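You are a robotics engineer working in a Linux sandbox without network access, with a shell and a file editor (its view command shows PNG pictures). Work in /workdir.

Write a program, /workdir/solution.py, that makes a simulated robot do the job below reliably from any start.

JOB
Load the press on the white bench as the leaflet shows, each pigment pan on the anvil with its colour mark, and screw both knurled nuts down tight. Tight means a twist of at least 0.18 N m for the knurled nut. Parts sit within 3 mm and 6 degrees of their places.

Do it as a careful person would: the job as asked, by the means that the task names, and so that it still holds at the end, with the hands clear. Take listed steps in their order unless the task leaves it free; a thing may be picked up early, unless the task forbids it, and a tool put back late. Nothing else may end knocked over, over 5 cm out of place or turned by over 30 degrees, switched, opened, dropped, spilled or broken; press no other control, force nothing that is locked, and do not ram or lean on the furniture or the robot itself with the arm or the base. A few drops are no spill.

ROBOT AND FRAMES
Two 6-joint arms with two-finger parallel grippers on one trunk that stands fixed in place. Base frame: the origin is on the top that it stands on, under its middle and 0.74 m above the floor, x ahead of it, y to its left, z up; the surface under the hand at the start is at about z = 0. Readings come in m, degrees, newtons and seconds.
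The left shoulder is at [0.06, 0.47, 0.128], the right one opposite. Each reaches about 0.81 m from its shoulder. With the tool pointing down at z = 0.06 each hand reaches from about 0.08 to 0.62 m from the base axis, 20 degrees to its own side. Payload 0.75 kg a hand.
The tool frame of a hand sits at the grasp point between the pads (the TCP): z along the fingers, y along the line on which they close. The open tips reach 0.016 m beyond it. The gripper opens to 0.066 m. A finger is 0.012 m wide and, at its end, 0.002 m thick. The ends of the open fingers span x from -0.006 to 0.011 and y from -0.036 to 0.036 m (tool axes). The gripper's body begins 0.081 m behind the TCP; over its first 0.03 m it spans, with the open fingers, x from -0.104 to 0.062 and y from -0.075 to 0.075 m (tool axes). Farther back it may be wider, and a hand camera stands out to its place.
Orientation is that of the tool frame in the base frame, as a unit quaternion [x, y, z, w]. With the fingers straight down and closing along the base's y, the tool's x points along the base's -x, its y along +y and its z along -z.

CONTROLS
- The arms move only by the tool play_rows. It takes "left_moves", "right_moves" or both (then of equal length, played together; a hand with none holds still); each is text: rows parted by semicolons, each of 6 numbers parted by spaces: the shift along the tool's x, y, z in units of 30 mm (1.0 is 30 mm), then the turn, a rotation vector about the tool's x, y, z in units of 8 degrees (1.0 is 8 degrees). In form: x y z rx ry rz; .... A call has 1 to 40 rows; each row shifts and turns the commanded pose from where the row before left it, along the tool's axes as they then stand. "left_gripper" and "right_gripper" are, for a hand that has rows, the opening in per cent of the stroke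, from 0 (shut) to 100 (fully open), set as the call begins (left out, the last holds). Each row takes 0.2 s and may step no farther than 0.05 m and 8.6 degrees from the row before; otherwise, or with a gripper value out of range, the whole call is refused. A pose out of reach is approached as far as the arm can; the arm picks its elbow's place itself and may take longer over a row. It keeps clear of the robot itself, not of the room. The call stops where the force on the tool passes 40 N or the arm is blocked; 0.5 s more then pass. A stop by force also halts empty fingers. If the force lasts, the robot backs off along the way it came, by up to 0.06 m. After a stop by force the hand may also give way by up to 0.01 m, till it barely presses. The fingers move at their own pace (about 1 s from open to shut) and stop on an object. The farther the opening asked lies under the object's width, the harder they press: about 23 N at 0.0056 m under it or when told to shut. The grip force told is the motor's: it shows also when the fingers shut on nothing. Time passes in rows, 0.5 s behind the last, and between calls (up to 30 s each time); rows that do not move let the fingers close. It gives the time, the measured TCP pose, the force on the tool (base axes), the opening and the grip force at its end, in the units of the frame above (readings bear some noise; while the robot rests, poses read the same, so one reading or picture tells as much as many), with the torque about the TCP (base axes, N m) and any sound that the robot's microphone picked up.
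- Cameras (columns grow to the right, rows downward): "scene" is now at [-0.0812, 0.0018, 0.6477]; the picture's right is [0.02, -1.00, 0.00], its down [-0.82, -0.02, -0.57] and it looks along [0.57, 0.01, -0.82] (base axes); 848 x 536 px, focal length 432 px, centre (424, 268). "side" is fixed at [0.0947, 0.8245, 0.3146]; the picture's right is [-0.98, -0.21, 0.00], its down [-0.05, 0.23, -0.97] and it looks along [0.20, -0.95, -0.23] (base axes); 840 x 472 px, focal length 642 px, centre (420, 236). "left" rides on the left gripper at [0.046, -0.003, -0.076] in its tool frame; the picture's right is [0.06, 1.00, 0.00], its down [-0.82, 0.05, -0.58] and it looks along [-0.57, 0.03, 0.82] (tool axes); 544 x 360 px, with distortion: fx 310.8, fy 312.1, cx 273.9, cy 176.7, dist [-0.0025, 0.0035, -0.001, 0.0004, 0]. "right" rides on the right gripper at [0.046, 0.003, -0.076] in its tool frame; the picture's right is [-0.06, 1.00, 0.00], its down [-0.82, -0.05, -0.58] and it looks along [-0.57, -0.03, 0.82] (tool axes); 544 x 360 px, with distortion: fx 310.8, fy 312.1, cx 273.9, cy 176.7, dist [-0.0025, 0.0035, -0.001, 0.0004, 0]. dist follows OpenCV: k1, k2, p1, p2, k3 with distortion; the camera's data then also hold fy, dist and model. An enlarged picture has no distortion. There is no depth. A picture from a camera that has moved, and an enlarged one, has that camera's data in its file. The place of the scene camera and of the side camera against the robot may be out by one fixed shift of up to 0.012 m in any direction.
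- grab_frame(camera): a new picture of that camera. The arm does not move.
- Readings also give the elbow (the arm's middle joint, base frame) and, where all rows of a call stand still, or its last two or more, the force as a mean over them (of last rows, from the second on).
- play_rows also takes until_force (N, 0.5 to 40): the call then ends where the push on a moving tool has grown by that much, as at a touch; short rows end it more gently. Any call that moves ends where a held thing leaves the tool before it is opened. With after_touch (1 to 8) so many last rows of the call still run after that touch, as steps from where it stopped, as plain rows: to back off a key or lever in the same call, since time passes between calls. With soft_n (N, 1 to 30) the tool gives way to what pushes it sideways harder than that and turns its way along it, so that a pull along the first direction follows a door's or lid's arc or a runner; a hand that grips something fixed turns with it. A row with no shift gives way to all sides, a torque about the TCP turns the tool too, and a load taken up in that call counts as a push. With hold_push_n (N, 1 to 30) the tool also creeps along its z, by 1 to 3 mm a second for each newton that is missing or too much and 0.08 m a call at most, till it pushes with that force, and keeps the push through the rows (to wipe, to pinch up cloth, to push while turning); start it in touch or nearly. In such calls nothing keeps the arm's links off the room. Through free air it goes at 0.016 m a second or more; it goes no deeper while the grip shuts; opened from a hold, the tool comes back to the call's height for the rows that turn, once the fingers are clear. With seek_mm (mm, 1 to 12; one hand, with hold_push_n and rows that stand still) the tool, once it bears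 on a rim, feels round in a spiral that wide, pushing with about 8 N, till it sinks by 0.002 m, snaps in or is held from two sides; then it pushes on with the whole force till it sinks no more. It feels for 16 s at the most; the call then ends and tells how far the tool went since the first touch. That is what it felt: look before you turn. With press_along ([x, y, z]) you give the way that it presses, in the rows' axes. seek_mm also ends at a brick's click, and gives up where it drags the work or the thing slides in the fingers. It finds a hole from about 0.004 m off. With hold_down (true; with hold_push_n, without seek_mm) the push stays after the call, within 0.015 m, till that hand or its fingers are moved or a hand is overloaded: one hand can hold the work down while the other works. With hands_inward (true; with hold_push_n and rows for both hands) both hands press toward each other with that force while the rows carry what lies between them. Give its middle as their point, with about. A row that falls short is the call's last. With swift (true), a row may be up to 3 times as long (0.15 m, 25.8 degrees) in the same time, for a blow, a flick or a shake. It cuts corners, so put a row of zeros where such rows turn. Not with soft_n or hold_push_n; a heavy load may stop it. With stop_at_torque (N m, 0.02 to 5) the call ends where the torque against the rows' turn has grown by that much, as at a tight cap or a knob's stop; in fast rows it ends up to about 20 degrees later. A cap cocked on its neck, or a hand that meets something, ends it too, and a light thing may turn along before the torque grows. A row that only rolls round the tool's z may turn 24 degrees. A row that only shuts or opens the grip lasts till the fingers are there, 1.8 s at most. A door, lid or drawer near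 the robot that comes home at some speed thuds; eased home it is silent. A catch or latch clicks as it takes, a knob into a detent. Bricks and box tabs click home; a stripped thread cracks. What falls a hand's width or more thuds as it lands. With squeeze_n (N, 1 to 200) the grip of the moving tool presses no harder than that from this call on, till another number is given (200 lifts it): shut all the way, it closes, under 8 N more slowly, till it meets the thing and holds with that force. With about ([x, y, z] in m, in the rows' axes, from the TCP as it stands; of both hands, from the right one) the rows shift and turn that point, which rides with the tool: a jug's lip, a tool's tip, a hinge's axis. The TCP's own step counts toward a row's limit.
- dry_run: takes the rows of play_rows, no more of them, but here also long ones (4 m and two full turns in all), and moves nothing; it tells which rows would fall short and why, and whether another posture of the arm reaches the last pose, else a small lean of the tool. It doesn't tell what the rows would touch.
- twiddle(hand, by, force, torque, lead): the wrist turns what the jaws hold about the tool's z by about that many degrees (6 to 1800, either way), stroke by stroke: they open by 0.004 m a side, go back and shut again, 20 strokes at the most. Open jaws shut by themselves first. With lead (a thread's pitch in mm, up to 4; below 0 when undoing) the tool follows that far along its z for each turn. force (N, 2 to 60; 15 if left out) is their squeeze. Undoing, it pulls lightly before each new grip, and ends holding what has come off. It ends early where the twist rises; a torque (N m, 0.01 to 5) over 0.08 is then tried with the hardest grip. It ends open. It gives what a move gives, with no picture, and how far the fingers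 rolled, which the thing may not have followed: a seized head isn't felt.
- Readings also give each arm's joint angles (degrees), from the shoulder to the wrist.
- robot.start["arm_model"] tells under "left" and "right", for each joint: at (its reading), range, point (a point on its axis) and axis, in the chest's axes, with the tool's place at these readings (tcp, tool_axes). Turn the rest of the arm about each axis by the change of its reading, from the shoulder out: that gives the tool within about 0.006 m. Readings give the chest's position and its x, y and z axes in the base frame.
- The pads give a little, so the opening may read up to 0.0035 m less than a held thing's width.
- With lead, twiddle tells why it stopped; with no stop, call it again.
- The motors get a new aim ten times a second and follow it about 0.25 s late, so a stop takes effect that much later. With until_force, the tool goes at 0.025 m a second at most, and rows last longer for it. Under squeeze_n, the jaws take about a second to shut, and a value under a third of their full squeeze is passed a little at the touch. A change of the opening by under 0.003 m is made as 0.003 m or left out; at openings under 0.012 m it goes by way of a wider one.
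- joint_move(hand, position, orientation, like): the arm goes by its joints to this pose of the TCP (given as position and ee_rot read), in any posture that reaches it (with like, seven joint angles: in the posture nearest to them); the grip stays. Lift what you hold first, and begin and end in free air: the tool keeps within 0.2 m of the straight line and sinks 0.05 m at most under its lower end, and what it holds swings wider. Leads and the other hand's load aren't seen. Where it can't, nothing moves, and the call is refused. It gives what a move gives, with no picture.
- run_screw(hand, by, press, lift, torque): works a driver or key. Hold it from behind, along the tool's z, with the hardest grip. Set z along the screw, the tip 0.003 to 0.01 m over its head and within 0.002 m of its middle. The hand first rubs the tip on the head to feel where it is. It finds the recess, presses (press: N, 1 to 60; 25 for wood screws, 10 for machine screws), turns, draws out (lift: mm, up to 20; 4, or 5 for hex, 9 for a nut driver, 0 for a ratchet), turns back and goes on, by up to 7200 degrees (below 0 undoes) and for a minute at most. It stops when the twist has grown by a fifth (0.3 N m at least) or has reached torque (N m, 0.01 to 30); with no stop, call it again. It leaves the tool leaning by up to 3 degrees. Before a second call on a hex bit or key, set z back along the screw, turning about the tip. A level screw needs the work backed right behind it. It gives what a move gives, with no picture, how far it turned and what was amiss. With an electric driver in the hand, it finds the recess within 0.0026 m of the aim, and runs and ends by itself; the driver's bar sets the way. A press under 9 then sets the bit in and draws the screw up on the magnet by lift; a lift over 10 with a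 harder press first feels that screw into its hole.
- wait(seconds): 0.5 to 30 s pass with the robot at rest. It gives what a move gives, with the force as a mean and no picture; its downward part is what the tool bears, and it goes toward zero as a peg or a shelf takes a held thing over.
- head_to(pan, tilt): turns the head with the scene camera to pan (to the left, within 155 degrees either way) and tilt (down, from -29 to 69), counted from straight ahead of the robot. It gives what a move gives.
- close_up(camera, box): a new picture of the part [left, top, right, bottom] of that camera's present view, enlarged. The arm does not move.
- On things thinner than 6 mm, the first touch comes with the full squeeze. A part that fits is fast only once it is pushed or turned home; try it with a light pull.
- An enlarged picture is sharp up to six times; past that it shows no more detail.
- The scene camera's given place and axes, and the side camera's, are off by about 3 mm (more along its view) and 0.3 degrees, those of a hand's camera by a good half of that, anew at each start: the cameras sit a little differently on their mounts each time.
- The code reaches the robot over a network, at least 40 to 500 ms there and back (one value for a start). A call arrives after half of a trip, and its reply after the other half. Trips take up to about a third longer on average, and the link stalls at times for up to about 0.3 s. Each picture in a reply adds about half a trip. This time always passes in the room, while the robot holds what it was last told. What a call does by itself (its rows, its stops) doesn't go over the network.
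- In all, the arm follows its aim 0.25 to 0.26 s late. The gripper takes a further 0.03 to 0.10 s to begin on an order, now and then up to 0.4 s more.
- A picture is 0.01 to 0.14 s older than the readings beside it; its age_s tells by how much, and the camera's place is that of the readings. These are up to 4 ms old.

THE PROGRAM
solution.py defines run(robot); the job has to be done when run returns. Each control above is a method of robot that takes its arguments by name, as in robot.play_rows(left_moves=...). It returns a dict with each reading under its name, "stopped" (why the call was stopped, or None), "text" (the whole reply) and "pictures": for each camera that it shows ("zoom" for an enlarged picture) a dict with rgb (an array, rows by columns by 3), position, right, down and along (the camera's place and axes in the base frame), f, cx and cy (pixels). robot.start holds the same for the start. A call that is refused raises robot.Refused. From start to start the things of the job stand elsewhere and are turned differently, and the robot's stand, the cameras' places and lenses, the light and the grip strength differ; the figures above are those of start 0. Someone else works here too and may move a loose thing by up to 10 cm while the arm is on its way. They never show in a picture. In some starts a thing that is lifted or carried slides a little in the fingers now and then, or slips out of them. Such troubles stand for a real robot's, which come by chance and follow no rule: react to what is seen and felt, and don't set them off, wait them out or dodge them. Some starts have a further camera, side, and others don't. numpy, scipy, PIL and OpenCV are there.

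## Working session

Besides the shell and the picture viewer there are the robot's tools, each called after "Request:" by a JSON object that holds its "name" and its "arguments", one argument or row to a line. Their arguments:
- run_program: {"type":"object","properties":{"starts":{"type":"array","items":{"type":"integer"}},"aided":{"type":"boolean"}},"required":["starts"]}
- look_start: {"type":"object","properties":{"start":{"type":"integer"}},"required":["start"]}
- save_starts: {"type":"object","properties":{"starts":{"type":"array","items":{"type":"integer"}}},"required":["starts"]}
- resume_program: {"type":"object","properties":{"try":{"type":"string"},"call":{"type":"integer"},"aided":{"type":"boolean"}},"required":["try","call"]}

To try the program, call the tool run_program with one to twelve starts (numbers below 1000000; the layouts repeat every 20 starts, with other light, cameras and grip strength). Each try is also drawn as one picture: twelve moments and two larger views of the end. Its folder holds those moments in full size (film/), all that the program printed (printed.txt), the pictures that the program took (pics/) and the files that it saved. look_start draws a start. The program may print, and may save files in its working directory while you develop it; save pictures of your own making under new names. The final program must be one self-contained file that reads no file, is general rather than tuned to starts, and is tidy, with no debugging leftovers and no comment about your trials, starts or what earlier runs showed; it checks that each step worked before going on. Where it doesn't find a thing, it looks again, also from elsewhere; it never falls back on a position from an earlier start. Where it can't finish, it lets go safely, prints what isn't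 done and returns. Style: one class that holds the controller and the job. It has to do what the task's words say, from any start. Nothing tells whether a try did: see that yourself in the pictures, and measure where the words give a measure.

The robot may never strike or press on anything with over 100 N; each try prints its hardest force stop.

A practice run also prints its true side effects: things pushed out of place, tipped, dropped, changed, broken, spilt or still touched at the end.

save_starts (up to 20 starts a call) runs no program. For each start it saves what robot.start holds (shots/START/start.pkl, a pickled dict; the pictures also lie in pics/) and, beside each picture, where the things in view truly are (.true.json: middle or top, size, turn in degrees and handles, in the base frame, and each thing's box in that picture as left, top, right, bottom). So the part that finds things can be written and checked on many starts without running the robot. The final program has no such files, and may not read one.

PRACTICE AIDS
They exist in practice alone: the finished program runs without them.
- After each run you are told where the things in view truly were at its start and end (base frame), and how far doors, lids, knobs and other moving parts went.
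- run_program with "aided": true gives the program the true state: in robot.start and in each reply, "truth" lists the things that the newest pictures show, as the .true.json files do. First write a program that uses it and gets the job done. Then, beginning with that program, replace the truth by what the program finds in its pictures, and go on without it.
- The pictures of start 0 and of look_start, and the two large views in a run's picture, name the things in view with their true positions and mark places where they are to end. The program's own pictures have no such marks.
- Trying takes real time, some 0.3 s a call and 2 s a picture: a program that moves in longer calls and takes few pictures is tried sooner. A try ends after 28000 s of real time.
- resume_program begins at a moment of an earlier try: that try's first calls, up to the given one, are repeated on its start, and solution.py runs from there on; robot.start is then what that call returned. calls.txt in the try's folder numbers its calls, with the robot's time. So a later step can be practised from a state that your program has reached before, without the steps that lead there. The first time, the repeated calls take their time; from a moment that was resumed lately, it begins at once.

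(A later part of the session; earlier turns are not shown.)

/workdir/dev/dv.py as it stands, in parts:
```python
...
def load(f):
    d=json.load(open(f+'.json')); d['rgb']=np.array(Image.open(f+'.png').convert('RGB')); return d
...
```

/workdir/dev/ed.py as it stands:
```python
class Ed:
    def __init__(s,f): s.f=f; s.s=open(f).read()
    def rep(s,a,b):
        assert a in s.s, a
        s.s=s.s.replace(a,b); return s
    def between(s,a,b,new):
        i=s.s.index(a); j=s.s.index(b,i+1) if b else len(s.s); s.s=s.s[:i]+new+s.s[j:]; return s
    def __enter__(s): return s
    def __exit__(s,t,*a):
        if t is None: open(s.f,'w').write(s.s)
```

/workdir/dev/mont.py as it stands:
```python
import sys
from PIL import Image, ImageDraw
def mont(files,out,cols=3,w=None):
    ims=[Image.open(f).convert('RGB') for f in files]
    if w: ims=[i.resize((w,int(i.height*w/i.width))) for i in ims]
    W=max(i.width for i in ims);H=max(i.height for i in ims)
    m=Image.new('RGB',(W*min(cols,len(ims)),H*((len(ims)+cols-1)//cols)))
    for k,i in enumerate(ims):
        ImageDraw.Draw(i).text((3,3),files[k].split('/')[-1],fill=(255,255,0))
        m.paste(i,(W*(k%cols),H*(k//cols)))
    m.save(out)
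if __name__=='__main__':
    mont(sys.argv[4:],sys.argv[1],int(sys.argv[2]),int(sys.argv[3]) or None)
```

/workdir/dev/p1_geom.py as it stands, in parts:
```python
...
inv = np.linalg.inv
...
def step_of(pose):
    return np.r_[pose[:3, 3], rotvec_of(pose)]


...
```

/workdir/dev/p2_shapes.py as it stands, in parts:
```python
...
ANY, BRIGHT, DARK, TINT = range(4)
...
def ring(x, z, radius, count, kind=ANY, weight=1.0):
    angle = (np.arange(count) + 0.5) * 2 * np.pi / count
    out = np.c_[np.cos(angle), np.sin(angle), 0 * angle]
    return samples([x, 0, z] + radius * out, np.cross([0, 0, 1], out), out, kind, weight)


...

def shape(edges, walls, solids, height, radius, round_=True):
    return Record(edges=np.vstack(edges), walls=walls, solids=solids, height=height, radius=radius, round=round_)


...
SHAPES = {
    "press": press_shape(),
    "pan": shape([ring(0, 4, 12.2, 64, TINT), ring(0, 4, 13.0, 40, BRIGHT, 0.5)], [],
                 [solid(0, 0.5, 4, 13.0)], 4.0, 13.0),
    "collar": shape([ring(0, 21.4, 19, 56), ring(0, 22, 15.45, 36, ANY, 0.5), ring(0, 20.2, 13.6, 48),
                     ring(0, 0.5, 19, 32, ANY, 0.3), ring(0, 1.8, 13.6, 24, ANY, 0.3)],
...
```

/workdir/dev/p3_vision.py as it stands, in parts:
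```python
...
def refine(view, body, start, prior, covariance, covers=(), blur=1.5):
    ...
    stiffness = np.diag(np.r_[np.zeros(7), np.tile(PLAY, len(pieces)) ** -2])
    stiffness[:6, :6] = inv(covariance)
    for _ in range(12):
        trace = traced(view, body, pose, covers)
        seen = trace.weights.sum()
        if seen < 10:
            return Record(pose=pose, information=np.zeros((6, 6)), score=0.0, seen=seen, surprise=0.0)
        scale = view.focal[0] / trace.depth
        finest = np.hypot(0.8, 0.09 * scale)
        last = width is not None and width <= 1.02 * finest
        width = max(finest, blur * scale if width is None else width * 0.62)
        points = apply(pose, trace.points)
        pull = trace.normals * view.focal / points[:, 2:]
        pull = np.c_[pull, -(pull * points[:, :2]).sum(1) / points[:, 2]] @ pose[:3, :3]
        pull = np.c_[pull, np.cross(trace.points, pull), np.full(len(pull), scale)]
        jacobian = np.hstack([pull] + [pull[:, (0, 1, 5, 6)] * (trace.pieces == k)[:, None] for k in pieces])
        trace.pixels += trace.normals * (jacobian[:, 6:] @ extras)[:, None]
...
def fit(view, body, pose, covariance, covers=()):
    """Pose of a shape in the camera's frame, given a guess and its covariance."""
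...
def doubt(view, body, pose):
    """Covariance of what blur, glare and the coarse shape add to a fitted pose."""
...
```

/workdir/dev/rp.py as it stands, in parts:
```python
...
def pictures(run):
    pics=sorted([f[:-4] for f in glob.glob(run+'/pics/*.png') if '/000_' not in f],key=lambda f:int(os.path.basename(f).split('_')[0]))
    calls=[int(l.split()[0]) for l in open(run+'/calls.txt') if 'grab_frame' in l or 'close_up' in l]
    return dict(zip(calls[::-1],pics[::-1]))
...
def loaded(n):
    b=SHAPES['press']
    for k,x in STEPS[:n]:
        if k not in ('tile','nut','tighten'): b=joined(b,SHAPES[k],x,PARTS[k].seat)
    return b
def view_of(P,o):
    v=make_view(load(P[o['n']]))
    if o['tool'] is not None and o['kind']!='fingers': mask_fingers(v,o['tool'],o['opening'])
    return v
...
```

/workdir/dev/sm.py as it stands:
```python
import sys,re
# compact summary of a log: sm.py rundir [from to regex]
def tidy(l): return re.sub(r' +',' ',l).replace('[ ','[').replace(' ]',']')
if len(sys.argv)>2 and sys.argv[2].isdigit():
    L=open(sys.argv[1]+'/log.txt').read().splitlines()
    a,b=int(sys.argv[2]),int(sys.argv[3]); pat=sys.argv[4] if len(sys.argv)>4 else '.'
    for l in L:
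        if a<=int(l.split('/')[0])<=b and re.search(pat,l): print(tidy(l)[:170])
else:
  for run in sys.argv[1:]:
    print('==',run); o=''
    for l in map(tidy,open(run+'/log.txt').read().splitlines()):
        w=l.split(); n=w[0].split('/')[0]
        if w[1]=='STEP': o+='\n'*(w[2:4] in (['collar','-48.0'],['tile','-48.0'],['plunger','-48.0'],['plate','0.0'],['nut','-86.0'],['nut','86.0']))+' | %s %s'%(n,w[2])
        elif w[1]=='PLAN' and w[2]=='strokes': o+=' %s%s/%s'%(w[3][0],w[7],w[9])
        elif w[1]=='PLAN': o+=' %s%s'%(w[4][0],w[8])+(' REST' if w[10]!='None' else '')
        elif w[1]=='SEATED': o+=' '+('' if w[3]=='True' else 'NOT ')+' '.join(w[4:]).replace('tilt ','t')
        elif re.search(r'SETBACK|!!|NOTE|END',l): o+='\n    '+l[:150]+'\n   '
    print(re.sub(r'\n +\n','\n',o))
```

```bash
cd /workdir && python3 dev/sm.py runs/031*; python3 dev/sm.py runs/031_start8 690 1100 'stroke from|sweep|SEATED|STEP|SETBACK|PLAN' | cut -c1-130 | head -150
```

```text
== runs/031_start13
 | 14 pan l16 [-0.4 0. -0.5] t0.5 | 53 pan l16 [-0.3 -0.3 -0.4] t0.4 | 84 pan l24 [-0.2 0.2 -0.2] t0.1
 | 111 collar l16 [-0.6 0.1 -0.8] t0.3 | 145 collar l16 [-0.8 -0.2 -0.6] t0.3 | 176 collar l0 REST r8 [-0.3 -0.9 -0.7] t0.1
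 | 229 tile l16 [-0.7 1.6 0.4] t2.1 | 255 tile l16 [-2.6 0.3 1.3] t4.6 | 281 tile l24 [0.4 1.2 0.8] t0.7
 | 307 plunger r0 [-1.2 -1.7 -0.4] t0.2 | 333 plunger r0 [-0.3 -0.5 -0.2] t0.1 | 359 plunger r8 [0.3 0.1 0.2] t0.3
 | 388 plate r0 [-0.3 -0.3 0.] t0.2 | 435 bar r8 [0.1 0.1 -0.9] t0.6
 | 474 nut r0 [-0.5 -0.9 -0.7] t1.3 | 511 tighten r0/280 [-85.7 0.2 76.5] counted 76.2 T 0.39
 | 593 nut r16 [-0.2 -0.3 -0.] t0.6 | 633 tighten r16/90 [86. -0.1 75.6] counted 76.1 T 0.43 | 807 tighten r0/280 [-85.7 0.1 76.5] counted 76.0 T 0.50
    826/1793 END
   
== runs/031_start17
 | 14 pan l0 [-0.2 -0.2 -0.2] t0.4 | 46 pan l8 [-0.1 0.3 -0.4] t0.4 | 70 pan l8 [0.1 -0.3 -0.1] t0.4
 | 93 collar l0 [0.1 -0.1 -0.4] t0.1 | 125 collar l8 [0.2 0.1 -0.5] t0.4 | 153 collar l8 [-0.4 1.2 -1.6] t0.1
 | 181 tile l0 [0.7 -0.4 1.1] t7.4 | 212 tile l8 [-0.1 0.4 1.6] t5.2 | 235 tile l8
    256/483 SETBACK the tile does not go down
    [-1.4 -1. 1.2] t5.2
 | 273 plunger r8 [-0.5 0.4 -0.3] t0.1 | 303 plunger r16 [0.5 0.2 0.2] t0.1 | 329 plunger r24 [-0.1 -0.8 0.1] t0.2
 | 353 plate r16 [-0.5 0.3 0.4] t0.4 | 416 bar r16 [0.5 -0.5 0.1] t0.5
 | 450 nut r0 [-0.3 -0.1 -0.6] t0.4 | 480 tighten r0/280
    546/1120 !! play_rows stopped in row 20 (right hand): the held thing left the tool; the commanded pose is now the measured one {}
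    [-85.7 -0.1 76.5] counted 75.8 T 0.56
 | 559 nut r0 REST l16 [0.4 0.5 -1.2] t1.2 | 614 tighten l16/90 [85.8 -0.1 76.7] counted 76.1 T 0.50 | 770 tighten l0/280 [-86. -0.2 76.2] counted 75.9 T 0.52
    790/1694 END
   
== runs/031_start19
 | 14 pan l8 [-0.3 0.4 -0.2] t0.2 | 53 pan l0 [-1.5 0.3 -0.2] t0.2 | 80 pan l0 [-0.4 0.4 -0.1] t0.1
 | 108 collar l8 [0. -0. -0.8] t0.1 | 138 collar l0 [-0.2 0.7 -0.9] t0.4 | 171 collar l0 [1.2 0.1 -1.] t0.3
 | 207 tile l8 [1.4 0.7 0.4] t1.3 | 238 tile l0 [0. -1.3 2.] t4.7 | 263 tile l0 [-0. 1.4 0.9] t6.7
 | 292 plunger r8 [0.2 0.5 -0.3] t0.3 | 317 plunger r8 [-1.3 -0.7 -0.2] t0.1 | 347 plunger r8 [-0. -0.4 0.2] t0.3
 | 373 plate r0
    397/874 SETBACK the guide plate has not found both posts
    419/922 SETBACK the guide plate has not found both posts
    441/970 SETBACK the guide plate has not found both posts
    457/1002 SETBACK the guide plate has not found both posts
    r0 [-0.5 -0.1 -0.7] t0.3 | 515 bar r0
    670/1376 SETBACK the pressure bar does not go down
    [-0.3 0.1 -0.6] t0.1
 | 697 nut r8
    704/1436 SETBACK the knurled nut is not in sight
    711/1446 NOTE found [('nut', [376, -298, 4], (4.0, 4))]
    r8 [-0.1 0.7 -0.1] t1.0 | 748 tighten r8/120 [-86.1 0. 76.4] counted 76.1 T 0.55
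 | 875 nut r8 [-0.5 0.6 -0.6] t1.4 | 909 tighten l0/280
    976/2280 !! play_rows stopped in row 22 (left hand): the held thing left the tool; the commanded pose is now the measured one {}
    [85.9 0.2 75.9] counted 75.7 T 0.44 | 986 tighten r8/120 [-86.1 0. 76.8] counted 76.0 T 0.45
    1001/2344 END
   
== runs/031_start8
 | 14 pan l0 [0.3 0.3 -0.2] t0.2 | 47 pan l0
    65/133 !! play_rows stopped in row 9 (left hand): the held thing left the tool; the commanded pose is now the measured one {}
    NOT [3.3 7.9 0.2] t0.2 l0 [-0.6 -0.4 -0.1] t0.1 | 96 pan l0 [0. -0.5 0.2] t0.5
 | 128 collar l0 [-0.9 0.2 -0.4] t0.5 | 158 collar l0 [-1.1 0.4 -0.4] t0.0 | 187 collar l0 [-0.3 0.2 -0.4] t0.2
 | 215 tile l0 [-1.7 1.6 1.] t3.5 | 245 tile l0 [0.4 0.4 1.3] t6.8 | 270 tile l0
    281/535 !! play_rows stopped in row 12 (left hand): the held thing left the tool; the commanded pose is now the measured one {'heard': 'thud'}
    282/537 SETBACK the tile is not in sight
    289/543 NOTE found [('tile', [356, 369, 7], (4.0, 10))]
    l0
    295/555 SETBACK the tile is not in sight
    302/563 NOTE found [('tile', [318, 427, 7], (4.0, 10))]
    l0 [-0.2 -0.3 0.6] t0.2
 | 329 plunger r0 REST l0 [-1. 0.3 -0.1] t0.0 | 382 plunger r0 REST
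    392/752 !! play_rows stopped in row 6 (right hand): the held thing left the tool; the commanded pose is now the measured one {}
    393/753 SETBACK the plunger is not in sight
    400/761 NOTE found [('plunger', [261, -242, 4], (4.0, 4))]
    r0 REST l0 [-0.8 -0.5 0.3] t0.2 | 454 plunger r0 REST l0 [-1.1 0.8 -0.1] t0.3
 | 504 plate r0 REST l0 [-0.8 -0.2 0.5] t0.7 | 573 bar r0 REST l0 [-0.2 -0.7 -0.9] t0.4
 | 640 nut r0 REST l0 [-0.7 0.5 0.] t1.5 | 698 tighten l0/280
    764/1599 !! play_rows stopped in row 21 (left hand): the held thing left the tool; the commanded pose is now the measured one {}
    [-85.9 -0.3 76.6] counted 75.7 T 0.58
 | 783 nut r0 REST l0 [-0.3 0.7 -0.3] t0.6 | 841 tighten l0/280
    906/1980 !! play_rows stopped in row 21 (left hand): the held thing left the tool; the commanded pose is now the measured one {}
    NOT [86. -0.1 75.9] counted 75.7 T 0.49 l0/280
    947/2049 SETBACK the press is not in sight
    l0/280 NOT [86.1 -0.1 79.9] counted 75.4 T 0.51 l0/280
    985/2128 !! play_rows stopped in row 15 (left hand): the held thing left the tool; the commanded pose is now the measured one {}
    NOT [86.1 -0.3 81.1] counted 79.4 T 0.43 l0/280
    1015/2186 !! play_rows stopped in row 23 (left hand): the held thing left the tool; the commanded pose is now the measured one {}
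    NOT [85.9 -0.1 80.2] counted 80.5 T 0.44 l8/120 [85.9 -0.2 79.2] counted 80.4 T 0.51 | 1049 tighten l0/280 [-86.1 -0.1 77.5] counted 76.0 T 0.49
    1064/2284 END
   
698/1348 SEATED nut True [-0.7 0.5 0.] tilt 1.5
698/1348 STEP tighten -86.0
698/1348 PLAN strokes left cost 1.6 lean 0 turn 280
707/1378 sweep [-1.2 -0.2 -0. -0.4 -0. -0.1] F [2.5 -6.3 6.4] T 0.01 w25.9 True
709/1389 stroke from [222.9 137.8 83.9] drag [0. 0.] z 83.0 False False
714/1407 sweep [-1.1 -0.2 0.8 -0.3 -0.1 -0.8] F [2.6 -4.1 5.] T 0.02 w25.9 True
716/1417 stroke from [223.4 138.1 82.9] drag [0.4 0.2] z 82.1 False False
721/1434 sweep [-1.5 -0.4 2.2 -0.5 -0. -0.2] F [1.9 -2.9 3.] T 0.02 w25.9 True
723/1444 stroke from [223.3 138. 82.] drag [0.4 0.2] z 81.1 False False
728/1461 sweep [-1.5 -0.2 1.2 -0.6 0.1 -0.6] F [2.9 -4.9 4.2] T 0.05 w25.9 True
730/1472 stroke from [223.3 138.5 81.] drag [0.4 0.6] z 80.1 False False
735/1490 sweep [-1.8 -0.2 2. -0.4 0.1 -0.5] F [3.6 -5.2 6.9] T 0.03 w25.9 True
737/1501 stroke from [223.4 138.1 80.] drag [0.6 0.4] z 79.2 False False
743/1520 sweep [-2.4 -0.1 0.1 -0.1 0.1 -0.5] F [4.1 -5.2 5.7] T 0.07 w25.9 True
745/1530 stroke from [223.4 138.1 79.] drag [0.7 0.4] z 78.2 False False
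751/1550 sweep [-2. -0.3 0.7 0.1 0.3 -0.4] F [3.9 -5.5 4.6] T -0.03 w26.0 True
753/1560 stroke from [223.4 137.9 78.1] drag [0.7 0.3] z 77.2 False False
758/1578 sweep [-2.9 0.2 0.4 0.1 0.4 -2.] F [5. -7.2 5.6] T 0.19 w26.0 True
760/1589 stroke from [223.5 138.1 77.1] drag [0.8 0.5] z 76.3 False False
764/1599 sweep [11.6 -3.4 -4.5 -1.4 0.4 -137.5] F [0.8 -0.1 3.2] T 0.04 w0.0 False
765/1605 stroke from [223.3 138. 76.1] drag [0.9 0.5] z 75.8 False True
770/1614 sweep [0.1 0. -1.2 -0. -0.3 -1.1] F [-1. 1.3 4.6] T 0.16 w27.9 True
771/1615 sweep [0.2 0.1 -0.9 -0. -0.3 -0.4] F [-5.5 9.1 4.5] T 0.05 w27.7 True
772/1616 sweep [0.3 0.2 -0.6 -0. -0.2 -0.2] F [-5.1 9.2 3.3] T 0.02 w27.4 True
773/1617 sweep [0.4 0.5 -0.5 -0. -0.2 0.1] F [-2.1 1.4 6.3] T -0.02 w27.0 True
774/1619 sweep [0.5 0.5 -0.4 -0.1 -0.2 0.2] F [-1.7 4. 4.3] T -0.03 w26.7 True
775/1620 sweep [0.7 0.6 -0.4 -0.1 -0.2 -0.5] F [-1.9 4.7 1.5] T 0.06 w26.1 True
776/1621 sweep [0.6 0.5 -0.4 -0.1 -0.2 -1.4] F [-3.4 2.9 1.5] T 0.22 w26.0 True
777/1622 sweep [0.6 0.7 -0.5 0.1 -0.4 -2.4] F [-3. 5.9 5.8] T 0.37 w26.0 True
778/1623 sweep [0.8 0.9 -0.6 0. -0.4 -3.9] F [-2.6 3. 4.4] T 0.58 w26.1 True
779/1626 stroke from [221.5 123.7 75.9] drag [-0.5 -6.] z 75.7 True True
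783/1629 SEATED down True [-85.9 -0.3 76.6] counted 75.7 T 0.58
783/1629 STEP nut 86.0
783/1629 PLAN nut 86.0 right cost 0.1 lean 0 rest [150. 0.] 0.8s
807/1678 PLAN nut 86.0 left cost 0.3 lean 0 rest None 0.0s
841/1746 SEATED nut True [-0.3 0.7 -0.3] tilt 0.6
841/1746 STEP tighten 86.0
841/1746 PLAN strokes left cost 1.6 lean 0 turn 280
849/1770 sweep [-1. -0.3 0.1 0.1 -0.3 -0.5] F [8.2 -8.5 4.6] T 0.03 w25.9 True
851/1781 stroke from [388.8 82.5 83.7] drag [0. 0.] z 83.0 False False
858/1800 sweep [-2.2 0. -0.3 0.1 0.2 -0.6] F [8.9 -10.5 6.5] T 0.07 w25.9 True
860/1810 stroke from [389. 82.7 83.] drag [0.1 0.2] z 82.1 False False
865/1825 sweep [-2. -0.5 0.6 0.1 0.1 -0.8] F [7.3 -6.5 3.9] T 0.03 w25.9 True
867/1836 stroke from [388.9 82.1 82.] drag [0.1 -0.2] z 81.1 False False
872/1851 sweep [-1.2 0. 0.2 0.2 0.2 -0.5] F [8.4 -10.1 6.9] T 0.07 w25.9 True
874/1861 stroke from [388.8 82.6 81.] drag [0. 0.1] z 80.1 False False
879/1878 sweep [-0.8 -0.3 -0.2 0. 0.1 -0.7] F [7.2 -6.9 5.5] T 0.04 w25.9 True
881/1888 stroke from [389.2 82.5 80.1] drag [0.3 0.] z 79.2 False False
886/1907 sweep [-2. 0.1 -0.6 0.4 0.3 -0.9] F [8.9 -10.2 7.7] T 0.00 w25.9 True
888/1917 stroke from [389.4 82.4 79.1] drag [0.5 -0.] z 78.2 False False
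893/1932 sweep [-0.3 -0.2 3.2 -0. -0.1 -0.9] F [5.1 -5.7 0.1] T 0.07 w26.1 True
895/1943 stroke from [389.3 82.4 78.1] drag [0.5 -0.1] z 77.2 False False
900/1960 sweep [-2.6 0.2 -0.2 0.5 0.4 -2.1] F [7.6 -8.7 2.1] T 0.20 w25.9 True
902/1971 stroke from [389.2 82.5 77.2] drag [0.5 -0.] z 76.3 False False
906/1980 sweep [3.4 -6.6 -0.9 -1.4 1. -141.1] F [1.4 -1.2 3.] T -0.02 w0.0 False
907/1986 stroke from [389.2 82.2 76.2] drag [0.5 -0.2] z 75.8 False True
912/1995 sweep [-0.6 -0.1 -0.7 -0. 0.1 -1.8] F [-7.6 8. 1.3] T 0.27 w27.9 True
913/1996 sweep [-0.6 0.2 -0.5 -0. 0.1 -1.6] F [-11.2 10.9 -0.3] T 0.22 w27.9 True
914/1997 sweep [-0.6 0.3 -0.5 0. -0.2 -1.4] F [-10.8 10.2 -0.5] T 0.16 w27.9 True
915/1998 sweep [-0.6 0.3 -0.4 -0.1 -0. -1.3] F [-5.8 6.9 2.6] T 0.19 w27.8 True
916/2000 sweep [-0.4 0.8 -0.3 0.2 -0.2 -0.5] F [0.6 -0.9 4.9] T 0.06 w27.6 True
917/2001 sweep [-0.3 1.2 -0.2 0.1 0. -0.5] F [-3.1 3.1 2.1] T 0.05 w27.4 True
918/2002 sweep [-0.4 1. -0.2 -0. 0.1 0.2] F [-1.2 0.1 4.2] T -0.01 w26.9 True
919/2003 sweep [-0.4 0.9 -0.1 0.1 -0. 0.1] F [-7.1 8.4 -1.3] T -0.02 w26.5 True
920/2004 sweep [-0.4 0.9 -0.1 -0. 0. -0.8] F [-2.2 0.4 3.3] T 0.12 w26.1 True
921/2006 sweep [-0.9 0.7 -0.1 -0. 0. -1.9] F [-9.2 9.1 -0.2] T 0.33 w25.9 True
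922/2007 sweep [-1. 0.7 -0.1 -0. -0.1 -3.2] F [-4.2 4. 2.] T 0.49 w26.0 True
923/2010 stroke from [399.2 71.1 75.9] drag [6. -6.] z 75.7 True True
927/2013 SEATED down False [86. -0.1 75.9] counted 75.7 T 0.49
927/2013 PLAN strokes left cost 1.7 lean 0 turn 280
934/2032 sweep [0.1 0.3 -2.5 0.4 -0.1 -1.6] F [-3.9 2.3 3.2] T 0.24 w27.9 True
935/2034 sweep [0.1 0.3 -2.4 0.3 0.1 -1.5] F [-6. 6.7 1.9] T 0.26 w27.9 True
936/2035 sweep [0.3 0.2 -2.3 0.2 0.2 -1.6] F [-5.3 6.3 3.1] T 0.17 w27.9 True
937/2036 sweep [0.3 0.4 -2.3 0.4 -0.1 -1.1] F [-4.1 4.7 3.] T 0.15 w27.8 True
938/2037 sweep [0.4 0.3 -2.2 0.2 0.1 -0.6] F [-5. 5.4 3.2] T 0.12 w27.6 True
939/2038 sweep [0.9 0.8 -2.1 0.1 -0.1 -0.5] F [-7.9 8.7 1.7] T 0.02 w27.4 True
940/2040 sweep [1.1 1.4 -1.8 0.3 -0. 0.4] F [-5. 5.6 2.9] T -0.07 w26.7 True
941/2041 sweep [1.4 1.8 -1.8 0.1 0.1 0.2] F [-4.3 4.1 3.4] T -0.03 w26.3 True
942/2042 sweep [1.4 1.5 -1.8 0.1 0.1 -0.5] F [-11.1 12.8 0.4] T 0.12 w26.0 True
943/2043 sweep [1.5 1.8 -1.6 0.3 -0.1 -1.3] F [-4.4 3.6 3.5] T 0.26 w25.9 True
944/2044 sweep [1.6 1.7 -1.6 0.3 0. -2.3] F [-5. 3.9 3.1] T 0.37 w26.0 True
945/2046 sweep [1.9 1.8 -1.4 0.3 -0.1 -2.5] F [-7.2 4.3 0.9] T 0.45 w26.3 True
946/2049 stroke from [400. 69.9 76.] drag [0. 0.] z 75.6 True True
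947/2049 SETBACK the press is not in sight
954/2058 PLAN strokes left cost 1.7 lean 0 turn 280
961/2084 sweep [0.1 -0.3 -0.6 0.1 -0.1 -1.7] F [-10.6 12.1 -1.8] T 0.25 w27.8 True
962/2085 sweep [0.2 0.4 -0.6 0.2 0. -1.5] F [-2.1 2.6 4.1] T 0.23 w27.9 True
963/2086 sweep [0.2 0.6 -0.5 0. -0.2 -1.1] F [-11.3 12.2 -0.7] T 0.14 w27.9 True
964/2088 sweep [0.4 1.7 -0.3 0.2 -0.1 -0.6] F [3.7 -4.1 7.5] T 0.14 w27.9 True
965/2089 sweep [0.5 1.6 -0.3 0.2 -0. -0.7] F [-6.4 7.5 0.6] T 0.11 w27.7 True
966/2090 sweep [0.8 2.1 -0.3 0.2 0. -0.2] F [5.5 -7.2 7.] T 0.05 w27.4 True
967/2091 sweep [1.2 2. -0.2 0.2 0.1 0.3] F [-0.1 -0.3 4.4] T -0.04 w26.8 True
968/2092 sweep [1.6 2.4 -0.2 0.3 0. 0.3] F [-11.2 11.4 -1.4] T -0.01 w26.3 True
969/2094 sweep [1.7 2.4 -0.1 0.2 -0. -0.6] F [1.2 -2.1 5.4] T 0.13 w26.1 True
970/2095 sweep [1.8 2.6 -0.1 0.3 0. -1.2] F [5.4 -7.7 9.] T 0.22 w25.9 True
971/2096 sweep [1.8 2.5 0. 0.3 -0. -2.1] F [-1. -1.8 3.6] T 0.37 w26.0 True
972/2097 sweep [1.9 2.4 0. 0.3 0.1 -2.8] F [-8. 6.2 -0.7] T 0.51 w26.1 True
973/2100 stroke from [399.2 70.3 76.1] drag [0. 0.] z 75.4 True True
977/2103 SEATED down False [86.1 -0.1 79.9] counted 75.4 T 0.51
977/2103 PLAN strokes left cost 1.7 lean 0 turn 280
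985/2128 sweep [13.7 1.7 -0.3 2.2 -2.2 178.2] F [-3.3 2.5 0.8] T -0.02 w0.0 False
986/2133 stroke from [398.9 69.1 78.9] drag [0. 0.] z 79.6 False True
991/2141 sweep [-0.2 0.3 -1.3 0. -0.1 -2.1] F [-13. 13.3 -0.1] T 0.33 w27.6 True
992/2142 sweep [-0. 0.3 -1.2 -0.1 -0.2 -2.] F [-10.4 10.6 0.] T 0.30 w27.8 True
993/2144 sweep [0. 0.3 -1.1 -0.1 -0.1 -1.7] F [-8.5 10.6 1.4] T 0.24 w27.9 True
994/2145 sweep [-0.2 -0.1 -1. -0.1 -0.1 -1.3] F [-10.4 11.8 0.8] T 0.20 w27.9 True
995/2146 sweep [-0. 0.5 -0.5 0.1 -0.1 -0.7] F [-9.6 10.7 -0.1] T 0.11 w27.9 True
996/2147 sweep [0. 0.2 -0.5 0.1 -0.2 -0.9] F [-11.1 12. 0.7] T 0.17 w27.8 True
997/2148 sweep [0.1 0.1 -0.3 -0. -0.3 -0.6] F [-11.6 13.1 0.4] T 0.10 w27.6 True
998/2150 sweep [0. 0.1 -0.3 -0.1 -0.1 -0.2] F [-4.9 5.6 3.] T 0.03 w27.2 True
999/2151 sweep [0.5 0.8 -0.2 0.1 -0.3 0.5] F [-3. 2.3 4.6] T -0.04 w26.5 True
1000/2152 sweep [0.6 0.9 -0.2 0. -0.1 -0.3] F [-9.4 9.1 0.6] T 0.06 w26.3 True
1001/2153 sweep [0.4 0.5 -0.2 -0.2 -0.3 -1.3] F [-13.5 13.4 -0.4] T 0.15 w26.0 True
1002/2154 sweep [0.6 0.9 -0.1 -0. -0.3 -1.9] F [5.6 -6.9 8.7] T 0.29 w26.0 True
1003/2155 sweep [0.6 1.1 0.1 0.1 -0.2 -2.5] F [7.2 -10.2 11.] T 0.43 w26.1 True
1004/2159 stroke from [407.4 61.4 79.5] drag [6. -5.8] z 79.4 True True
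1008/2162 SEATED down False [86.1 -0.3 81.1] counted 79.4 T 0.43
1008/2162 PLAN strokes left cost 2.3 lean 0 turn 280
1015/2186 sweep [-2.1 -8.9 -1.2 -1.4 0.7 -126.2] F [-3.3 4.7 -0.4] T 0.00 w0.0 False
1016/2192 stroke from [407.8 61.5 79.6] drag [0. 0.] z 80.5 False True
1022/2203 sweep [-0.7 0.4 -1.9 0.2 0.2 -3.2] F [-12.2 13.4 -3.3] T 0.44 w26.1 True
1023/2206 stroke from [418.9 48.5 80.4] drag [6. -6.] z 80.5 True True
1027/2208 SEATED down False [85.9 -0.1 80.2] counted 80.5 T 0.44
1027/2208 PLAN strokes left cost 4.1 lean 8 turn 120
1034/2228 sweep [6.8 -3. -2.4 -1.3 -0.4 -80.] F [-10.6 10.3 -2.3] T 0.17 w22.7 False
1035/2231 stroke from [418.9 49. 79.7] drag [0. 0.] z 80.4 False True
1040/2240 sweep [0.1 0.6 -1.6 0.2 0.2 0.1] F [17.8 -20.7 -0.4] T -0.01 w26.7 True
1041/2241 sweep [0.3 0.5 -1.7 0.2 0.4 -0.] F [16.8 -20.3 0.3] T 0.00 w26.3 True
1042/2242 sweep [0.4 0.6 -1.8 0.4 0.1 -1.4] F [16.6 -19.5 0.3] T 0.23 w26.0 True
1043/2243 sweep [0.1 0.6 -1.8 0.4 0.3 -2.3] F [17.2 -20.8 -0.6] T 0.35 w25.9 True
1044/2244 sweep [0.3 0.7 -1.9 0.6 0.4 -3.] F [10.4 -14.5 -3.6] T 0.51 w26.1 True
1045/2247 stroke from [420.9 46.5 80.1] drag [1.5 -1.9] z 80.4 True True
1049/2249 SEATED down True [85.9 -0.2 79.2] counted 80.4 T 0.51
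1049/2249 STEP tighten -86.0
1049/2249 PLAN strokes left cost 1.6 lean 0 turn 280
1057/2270 sweep [0.4 1. -0.6 0.1 -0. -1.9] F [-2.4 1.4 5.8] T 0.33 w26.0 True
1058/2271 sweep [0.4 1.3 -0.6 0. -0. -3.] F [-2. 0.4 5.8] T 0.49 w26.1 True
1059/2273 stroke from [275.1 134.9 76.1] drag [0. 0.] z 76.0 True True
1063/2276 SEATED down True [-86.1 -0.1 77.5] counted 76.0 T 0.49
```

```bash
cd /workdir && cat dev/t7.py dev/rp.py dev/dv.py; ls runs | tail -30
```

```text
# refit press views with nut covers / nut views: t7.py RUN kind from to
from rp import *
np.set_printoptions(precision=1, suppress=True, linewidth=200)
run,kind=sys.argv[1:3]; a,b=map(int,sys.argv[3:5]); P=pictures(run); out=[]
for o in pickle.load(open(run+'/obs.pkl','rb')):
    if o['kind']==kind and a<=o['n']<=b and o['score']>.25:
        v=view_of(P,o); cov=[(SHAPES[k] if k!='press' else loaded(o['loaded']),p) for k,p in o['covers']]; body=loaded(o['loaded']) if kind=='press' else SHAPES[kind]
        if kind=='press':
            n=o['loaded']; nuts={}
            if n>14: nuts[-86]=84 if n==15 and o['n']<int(sys.argv[5]) else 76
            if n>16: nuts[86]=76
            cov+=[(SHAPES['nut'],o['guess']@standing(x,0,z)) for x,z in nuts.items()]
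        f=fit(v,body,o['guess'],o['cov']+doubt(v,body,o['guess']),cov)
        out.append('%d:%.2f>%.2f/%d(%.1f)'%(o['n'],o['score'],f.score,f.seen,norm((inv(o['pose'])@f.pose)[:3,3])))
print(' '.join(out))
# replay observations: rp.py RUN kind [from to [draw]]
from dv import *
def pictures(run):
    pics=sorted([f[:-4] for f in glob.glob(run+'/pics/*.png') if '/000_' not in f],key=lambda f:int(os.path.basename(f).split('_')[0]))
    calls=[int(l.split()[0]) for l in open(run+'/calls.txt') if 'grab_frame' in l or 'close_up' in l]
    return dict(zip(calls[::-1],pics[::-1]))
@cache
def loaded(n):
    b=SHAPES['press']
    for k,x in STEPS[:n]:
        if k not in ('tile','nut','tighten'): b=joined(b,SHAPES[k],x,PARTS[k].seat)
    return b
def view_of(P,o):
    v=make_view(load(P[o['n']]))
    if o['tool'] is not None and o['kind']!='fingers': mask_fingers(v,o['tool'],o['opening'])
    return v
if __name__=='__main__':
    run,kind=sys.argv[1:3]; a,b=(int(sys.argv[3]),int(sys.argv[4])) if len(sys.argv)>3 else (0,9999)
    P=pictures(run); ims=[]
    for o in pickle.load(open(run+'/obs.pkl','rb')):
        if o['kind']==kind and a<=o['n']<=b and o['tool'] is not None and o['score']>0.2:
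            v=view_of(P,o); cov=[(SHAPES[k],p) for k,p in o['covers']]
            body=loaded(o['loaded']) if kind=='press' else SHAPES[kind]; f=fit(v,body,o['guess'],o['cov'],cov)
            print(o['n'],'z' if v.focal[0]>450 else 'w','held' if o['held'] else '','%.2f->%.2f/%d/%.0f'%(o['score'],f.score,f.seen,f.surprise),dg(step_of(inv(o['guess'])@f.pose)).round(1),'old',dg(step_of(inv(o['guess'])@o['pose'])).round(1))
            ims.append(draw(v,[(body,f.pose,cov)],1.1,str(o['n'])))
    if len(sys.argv)>5: tile(ims[-6:],3,'/tmp/m.png')
import os,json,pickle,glob,sys,time
D=os.path.dirname(os.path.abspath(__file__))
exec(''.join(open(f).read() for f in sorted(glob.glob(D+'/p[0-9]_*.py'))))
from PIL import Image
np.set_printoptions(precision=2, suppress=True, linewidth=200)
def load(f):
    d=json.load(open(f+'.json')); d['rgb']=np.array(Image.open(f+'.png').convert('RGB')); return d
def draw(v,items,sc=1,text=''):
    im=v.rgb.astype(np.uint8).copy(); edge=v.free-cv2.erode(v.free,np.ones((3,3))); im[edge>0]=(255,0,0)
    im=cv2.resize(im,None,fx=sc,fy=sc,interpolation=cv2.INTER_CUBIC if sc>1 else cv2.INTER_AREA)
    for k,(body,pose,covers) in enumerate(items):
        for u in (traced(v,body,pose,covers).pixels+.5)*sc-.5: cv2.circle(im,(int(u[0]*16),int(u[1]*16)),12,[(0,255,255),(255,255,0),(0,255,0)][k%3],-1,cv2.LINE_AA,4)
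    cv2.putText(im,text,(3,14),0,0.45,(255,255,0),1)
    return im
def tile(ims,cols,out):
    H=max(i.shape[0] for i in ims);W=max(i.shape[1] for i in ims); m=np.zeros((H*((len(ims)+cols-1)//cols),W*cols,3),np.uint8)
    for k,i in enumerate(ims): m[H*(k//cols):H*(k//cols)+i.shape[0],W*(k%cols):W*(k%cols)+i.shape[1]]=i
    Image.fromarray(m).save(out)
def dg(s): return np.r_[s[:3],np.degrees(s[3:])]
013_start5
014_start5
015_start6
016_start5
017_start5
018_start5
019_start5
020_start5
021_start5
022_start5
023_start0
023_start6
024_start0
025_start0
025_start6
026_start13
026_start16
026_start6
026_start7
027_start13
027_start16
027_start6
027_start7
028_start7
029_start7
030_start7
031_start13
031_start17
031_start19
031_start8
```

```bash
cd /workdir && python3 dev/sm.py runs/031_start8 841 1064 'see nut' | cut -c1-120; ls runs/031_start8/o09* runs/031_start8/o10*
```

```text
841/1746 see nut ok 0.62/103/0z [-0.8 0.3 -0.3 0.2 0.6 0.] sd [1.6 1.6 1.6 3. 3. 1.]
845/1756 see nut ok 0.52/103/1z [0.4 1.3 -2.1 -0.5 -0.3 0.1] sd [2.9 3.2 2.1 0.9 0.9 1.3]
852/1781 see nut ok 0.53/103/0z [0.2 0.2 0.1 -0.3 0. 0.1] sd [1.2 1.6 0.8 0.7 0.7 1.4]
861/1810 see nut ok 0.55/103/1z [0. -0.6 0. -0.8 -0.6 -0.1] sd [1.2 1.5 0.6 0.6 0.6 1.5]
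868/1836 see nut ok 0.52/103/0z [-0.1 0.3 0.3 -0.4 -0.1 0.1] sd [1.2 1.5 0.5 0.5 0.5 1.6]
875/1861 see nut ok 0.55/103/0z [0.3 0. -0.2 -0.2 0.1 -0.] sd [1.2 1.5 0.5 0.5 0.5 1.7]
882/1888 see nut ok 0.55/103/0z [0.2 -0.1 0.1 -0.1 -0.4 0.] sd [1.2 1.5 0.4 0.4 0.4 1.7]
889/1917 see nut ok 0.54/103/0z [-0. -0.1 0.1 0. 0. -0.] sd [1.2 1.5 0.4 0.4 0.4 1.8]
896/1943 see nut ok 0.54/102/0z [-0.1 0.1 -0.1 0.1 0. 0.] sd [1.2 1.5 0.4 0.4 0.4 1.9]
903/1971 see nut ok 0.49/103/1z [0.1 -0.4 0.4 -0.4 -0.6 -0.1] sd [1.2 1.5 0.4 0.4 0.4 1.9]
908/1986 see nut NO 0.19/98/36z [2.5 -7.8 -0.1 2.1 1.3 -1.8] sd [1.2 1.5 0.4 0.3 0.4 2.]
908/1986 see nut ok 0.52/99/15z [12.6 -8.7 1. -1.5 0.6 -2.] sd [4.2 5.2 0.4 0.3 0.4 2.8]
924/2010 see nut ok 0.52/99/4z [0.9 -0. 1. -0.8 -1.7 0.2] sd [1.3 1.5 0.4 0.3 0.3 2.6]
927/2013 see nut NO 0.42/102/19z [0.5 -1.2 5. 3.6 2.1 -0.1] sd [0.5 0.4 4. 0.3 0.3 1.4]
931/2027 see nut ok 0.53/84/4z [0.3 -1. 0.3 -1.3 -1.8 -0.2] sd [1.5 1.7 1.1 0.6 0.6 1.2]
947/2049 see nut NO 0.40/102/3z [-0. -0.1 1.3 -0.8 1.3 0.] sd [1.2 1.5 0.7 0.5 0.5 1.3]
947/2049 see nut NO 0.42/102/3z [0. -0.2 1.3 -1.1 1. 0.] sd [4.2 5.2 0.7 0.5 0.5 2.4]
958/2078 see nut ok 0.54/84/2z [0.8 -0.6 0.6 0.2 -1.3 -0.1] sd [1.5 1.8 1.1 0.6 0.6 1.2]
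974/2100 see nut ok 0.44/101/22z [0.7 -1. 3.2 4.2 1.9 0.] sd [1.2 1.5 0.7 0.5 0.5 1.3]
977/2103 see nut ok 0.44/101/14z [0.5 -0.6 4.6 3.4 2. -0.] sd [0.5 0.5 4.1 0.5 0.5 1.4]
981/2117 see nut ok 0.55/102/11z [0.3 -1. -2.9 -2.4 -0.9 -0.3] sd [1.3 1.6 1. 0.6 0.6 1.2]
987/2133 see nut NO 0.44/101/98z [10.5 -4.7 0.6 3.9 3.4 -1.] sd [1.3 1.6 0.7 0.5 0.5 1.3]
987/2133 see nut ok 0.44/101/28z [10.7 -4.3 0.1 4.7 2.4 -1.] sd [4.2 5.2 0.7 0.5 0.5 2.4]
1005/2159 see nut ok 0.53/103/9z [0.1 0.6 -2.6 -1.7 -1. 0.] sd [1.2 1.5 0.6 0.5 0.5 2.1]
1008/2162 see nut ok 0.44/102/14z [0.6 -0.9 3.6 3.5 1.4 -0.1] sd [0.4 0.5 4.1 0.4 0.4 1.4]
1012/2176 see nut ok 0.56/103/12z [-0.4 0.4 -4.1 -1. -0.8 -0.1] sd [1.3 1.6 0.9 0.6 0.6 1.2]
1017/2192 see nut NO 0.18/100/28z [-1.7 -7.5 -0.8 0.2 -0.2 -1.8] sd [1.2 1.5 0.7 0.5 0.5 1.3]
1017/2192 see nut ok 0.43/101/23z [15.5 -7.7 0.1 2.7 1.7 -1.8] sd [4.2 5.2 0.7 0.5 0.5 2.4]
1024/2206 see nut ok 0.53/103/7z [0.4 0.7 -2.3 -1.8 -0.8 0.1] sd [1.3 1.6 0.6 0.5 0.5 2.1]
1027/2208 see nut NO 0.42/101/16z [-0.1 -0.6 1.6 4. 1.6 -0.1] sd [0.4 0.5 4.1 0.4 0.4 1.4]
1031/2220 see nut ok 0.59/97/6z [-2.6 0.3 -3.6 -0.7 0.4 0.] sd [2.4 2.6 1.6 0.8 0.8 1.3]
1036/2231 see nut ok 0.53/103/9z [3.7 -1.1 -0.8 -0.2 0.9 -0.2] sd [1.4 1.6 0.8 0.6 0.7 1.4]
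1046/2247 see nut ok 0.51/103/1z [0.1 0.1 -0.6 -0.1 0.7 -0.] sd [1.2 1.5 0.6 0.5 0.5 1.5]
1049/2249 see nut ok 0.51/104/2z [-0.3 -0.6 -0.1 -0.5 0.6 -0.1] sd [0.6 0.5 4.1 0.4 0.4 1.4]
1053/2262 see nut ok 0.54/86/3z [1.9 -0.5 0.4 -0.6 -1.6 0.1] sd [1.9 2.1 1.3 0.6 0.6 1.2]
1060/2273 see nut ok 0.53/76/2z [-0.2 0.1 -0.2 -0.7 -1.5 0.] sd [1.2 1.5 0.8 0.6 0.6 1.3]
1063/2276 see nut ok 0.52/103/2z [-0.4 -0.1 1.7 -0.9 -0.8 0.] sd [0.5 0.5 4.1 0.5 0.5 1.4]
runs/031_start8/o0903.jpg
runs/031_start8/o0908.jpg
runs/031_start8/o0924.jpg
runs/031_start8/o0926.jpg
runs/031_start8/o0927.jpg
runs/031_start8/o0929.jpg
runs/031_start8/o0931.jpg
runs/031_start8/o0947.jpg
runs/031_start8/o0954.jpg
runs/031_start8/o0956.jpg
runs/031_start8/o0958.jpg
runs/031_start8/o0974.jpg
runs/031_start8/o0976.jpg
runs/031_start8/o0977.jpg
runs/031_start8/o0979.jpg
runs/031_start8/o0981.jpg
runs/031_start8/o0987.jpg
runs/031_start8/o1005.jpg
runs/031_start8/o1007.jpg
runs/031_start8/o1008.jpg
runs/031_start8/o1010.jpg
runs/031_start8/o1012.jpg
runs/031_start8/o1017.jpg
runs/031_start8/o1024.jpg
runs/031_start8/o1026.jpg
runs/031_start8/o1027.jpg
runs/031_start8/o1029.jpg
runs/031_start8/o1031.jpg
runs/031_start8/o1036.jpg
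runs/031_start8/o1046.jpg
runs/031_start8/o1048.jpg
runs/031_start8/o1049.jpg
runs/031_start8/o1051.jpg
runs/031_start8/o1053.jpg
runs/031_start8/o1060.jpg
runs/031_start8/o1062.jpg
runs/031_start8/o1063.jpg
```

```bash
cd /workdir && python3 dev/mont.py /tmp/m.png 2 700 runs/031_start8/o0927.jpg runs/031_start8/o0947.jpg runs/031_start8/o0903.jpg runs/031_start8/o0958.jpg
```

```text
(no output)
```

View /tmp/m.png

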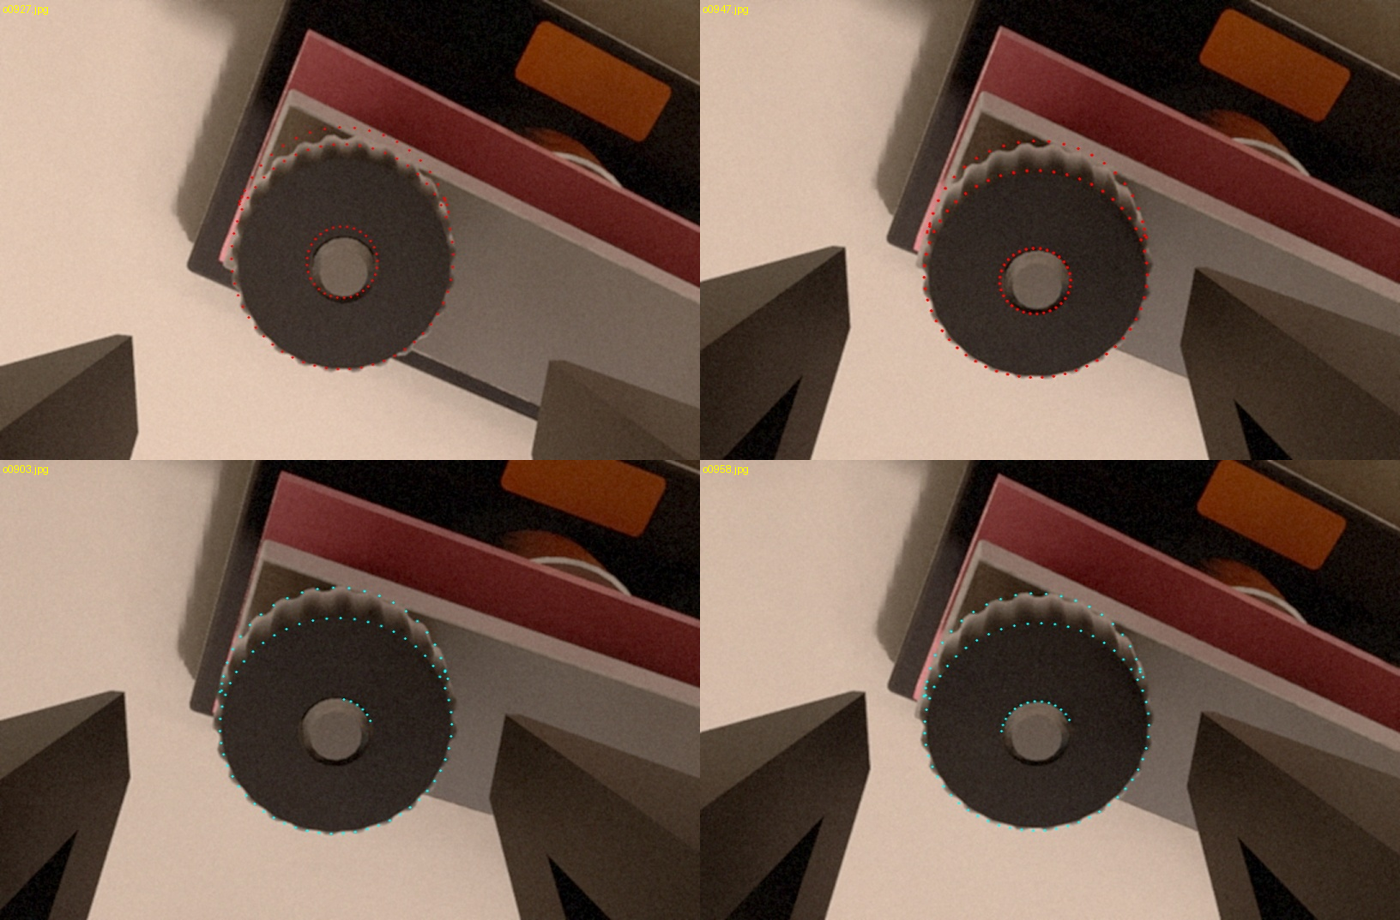

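```bash
cd /workdir/dev && python3 - <<'E'
from ed import Ed
with Ed('p2_shapes.py') as e:
    e.rep('''def shape(edges, walls, solids, height, radius, round_=True):
    return Record(edges=np.vstack(edges), walls=walls, solids=solids, height=height, radius=radius, round=round_)''',
'''def shape(edges, walls, solids, height, radius, round_=True, rough=0.09):
    return Record(edges=np.vstack(edges), walls=walls, solids=solids, height=height, radius=radius, round=round_,
                  rough=rough)''')
with Ed('p3_vision.py') as e:
    e.rep("finest = np.hypot(0.8, 0.09 * scale)","finest = np.hypot(0.8, body.rough * scale)")
E
cat > t8.py <<'E'
# nut shape variants on recorded nut views
from rp import *
from multiprocessing import Pool
np.set_printoptions(precision=1, suppress=True, linewidth=200)
def nut(top,near,bot,rough,rb=14.1,zb=5.5):
    return shape([ring(0, 15, top, 56, ANY, (1,near)), ring(0, 15, 4.3, 32), ring(0, zb, rb, 48, ANY, bot)],
                 [(0, 6, 14, 14.1, 2, ANY)], SHAPES['nut'].solids, 15.0, 14.4, True, rough)
V=[nut(13.5,1,.5,.09),nut(13.5,1,.5,.25),nut(13.6,.4,.8,.25),nut(13.7,.4,.8,.25),nut(13.7,.3,1,.3),nut(13.7,.4,.8,.18)]
def one(a):
    run,o=a; v=view_of(PP[run],o); cov=[(SHAPES[k] if k!='press' else loaded(o['loaded']),p) for k,p in o['covers']]
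    r=[]
    for b in V:
        f=fit(v,b,o['guess'],o['cov']+doubt(v,b,o['guess']),cov); r.append([f.score,f.seen,f.surprise,*step_of(inv(o['guess'])@f.pose)[:3]])
    return run[-2:],o['n'],np.sqrt(o['cov'][2,2]),o['held'],o['score'],np.array(r)
jobs=[];PP={}
for run in sorted(glob.glob('../runs/031*')):
    PP[run]=pictures(run)
    jobs+=[(run,o) for o in pickle.load(open(run+'/obs.pkl','rb')) if o['kind']=='nut' and o['tool'] is not None and o['score']>.1]
with Pool(4) as p: R=p.map(one,jobs)
pickle.dump(R,open('/tmp/t8.pkl','wb'))
for r in R:
    if r[2]>3.5 and r[4]>.35: print(r[0],r[1],' | '.join('%.2f %.1f'%(x[0],x[5]) for x in r[5]))
G=np.array([r[5] for r in R if r[4]>.38]);print(len(G),'score pct',np.percentile(G[...,0],(0,5,50),axis=0).round(2).tolist()); print('mean dz',G[...,5].mean(0).round(2), 'surprise',np.percentile(G[...,2],90,axis=0))
B=np.array([r[5] for r in R if r[4]<=.38]);print(len(B),'bad',np.percentile(B[...,0],(50,90,100),axis=0).round(2).tolist())
E
nproc; time python3 t8.py
```

```text
2
13 187 0.64 -2.8 | 0.52 4.9 | 0.34 -7.8 | 0.25 -5.1 | 0.24 -3.7 | 0.34 -7.3
13 593 0.57 1.4 | 0.68 2.5 | 0.67 1.3 | 0.69 0.1 | 0.71 0.7 | 0.64 -1.2
13 807 0.67 0.5 | 0.77 1.6 | 0.77 0.2 | 0.76 -0.2 | 0.78 -0.2 | 0.71 -0.7
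13 824 0.56 1.7 | 0.68 2.7 | 0.67 1.7 | 0.66 0.8 | 0.70 0.8 | 0.63 1.0
17 276 0.79 -1.0 | 0.80 -1.0 | 0.79 -1.8 | 0.78 -2.8 | 0.78 -2.9 | 0.78 -2.8
17 559 0.52 1.3 | 0.65 2.4 | 0.66 1.3 | 0.69 -0.2 | 0.70 0.6 | 0.65 -0.6
17 770 0.63 1.6 | 0.72 1.9 | 0.77 1.1 | 0.72 -0.1 | 0.75 -0.0 | 0.67 0.3
17 789 0.62 1.5 | 0.72 2.7 | 0.70 1.9 | 0.70 0.6 | 0.71 0.0 | 0.66 0.1
19 295 0.76 -1.4 | 0.77 -1.6 | 0.75 -2.8 | 0.75 -3.8 | 0.75 -3.8 | 0.75 -3.6
19 875 0.59 0.9 | 0.68 1.7 | 0.70 -0.1 | 0.69 -1.0 | 0.73 -1.1 | 0.66 -1.1
19 986 0.63 1.3 | 0.72 2.5 | 0.69 1.8 | 0.72 0.8 | 0.71 -0.5 | 0.67 0.3
19 1000 0.58 1.7 | 0.67 2.2 | 0.70 1.2 | 0.67 -0.1 | 0.70 -0.2 | 0.63 -0.2
t8 332 0.79 -2.8 | 0.80 -2.9 | 0.78 -4.9 | 0.77 -6.0 | 0.77 -6.3 | 0.77 -6.0
t8 783 0.53 1.6 | 0.67 2.1 | 0.68 -0.4 | 0.68 -0.9 | 0.70 -0.8 | 0.64 -1.2
t8 927 0.42 5.0 | 0.57 6.5 | 0.65 1.4 | 0.63 0.6 | 0.68 0.9 | 0.56 -0.3
t8 977 0.44 4.6 | 0.59 5.8 | 0.57 3.6 | 0.58 2.9 | 0.64 3.8 | 0.51 2.5
t8 1008 0.44 3.6 | 0.57 3.8 | 0.65 -1.9 | 0.63 -3.4 | 0.66 -3.6 | 0.58 -3.5
t8 1027 0.42 1.6 | 0.58 2.2 | 0.64 -3.1 | 0.63 -4.2 | 0.68 -3.6 | 0.58 -4.3
t8 1049 0.51 -0.1 | 0.62 0.5 | 0.65 -1.5 | 0.65 -2.2 | 0.69 -2.1 | 0.62 -2.9
t8 1063 0.52 1.7 | 0.64 2.4 | 0.61 0.5 | 0.62 -0.2 | 0.61 -0.1 | 0.56 -0.3
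257 score pct [[0.4, 0.41, 0.24, 0.24, 0.24, 0.19], [0.49, 0.58, 0.62, 0.62, 0.63, 0.58], [0.63, 0.71, 0.72, 0.72, 0.74, 0.68]]
mean dz [2.7 3.1 1.8 1.3 1.2 1.1] surprise [ 8.9 10.   5.1  5.5  4.8  7.2]
16 bad [[0.18, 0.22, 0.21, 0.23, 0.24, 0.22], [0.31, 0.36, 0.43, 0.44, 0.41, 0.44], [0.36, 0.56, 0.61, 0.61, 0.58, 0.63]]
real	1m17.300s
user	2m30.929s
sys	0m1.309s
```

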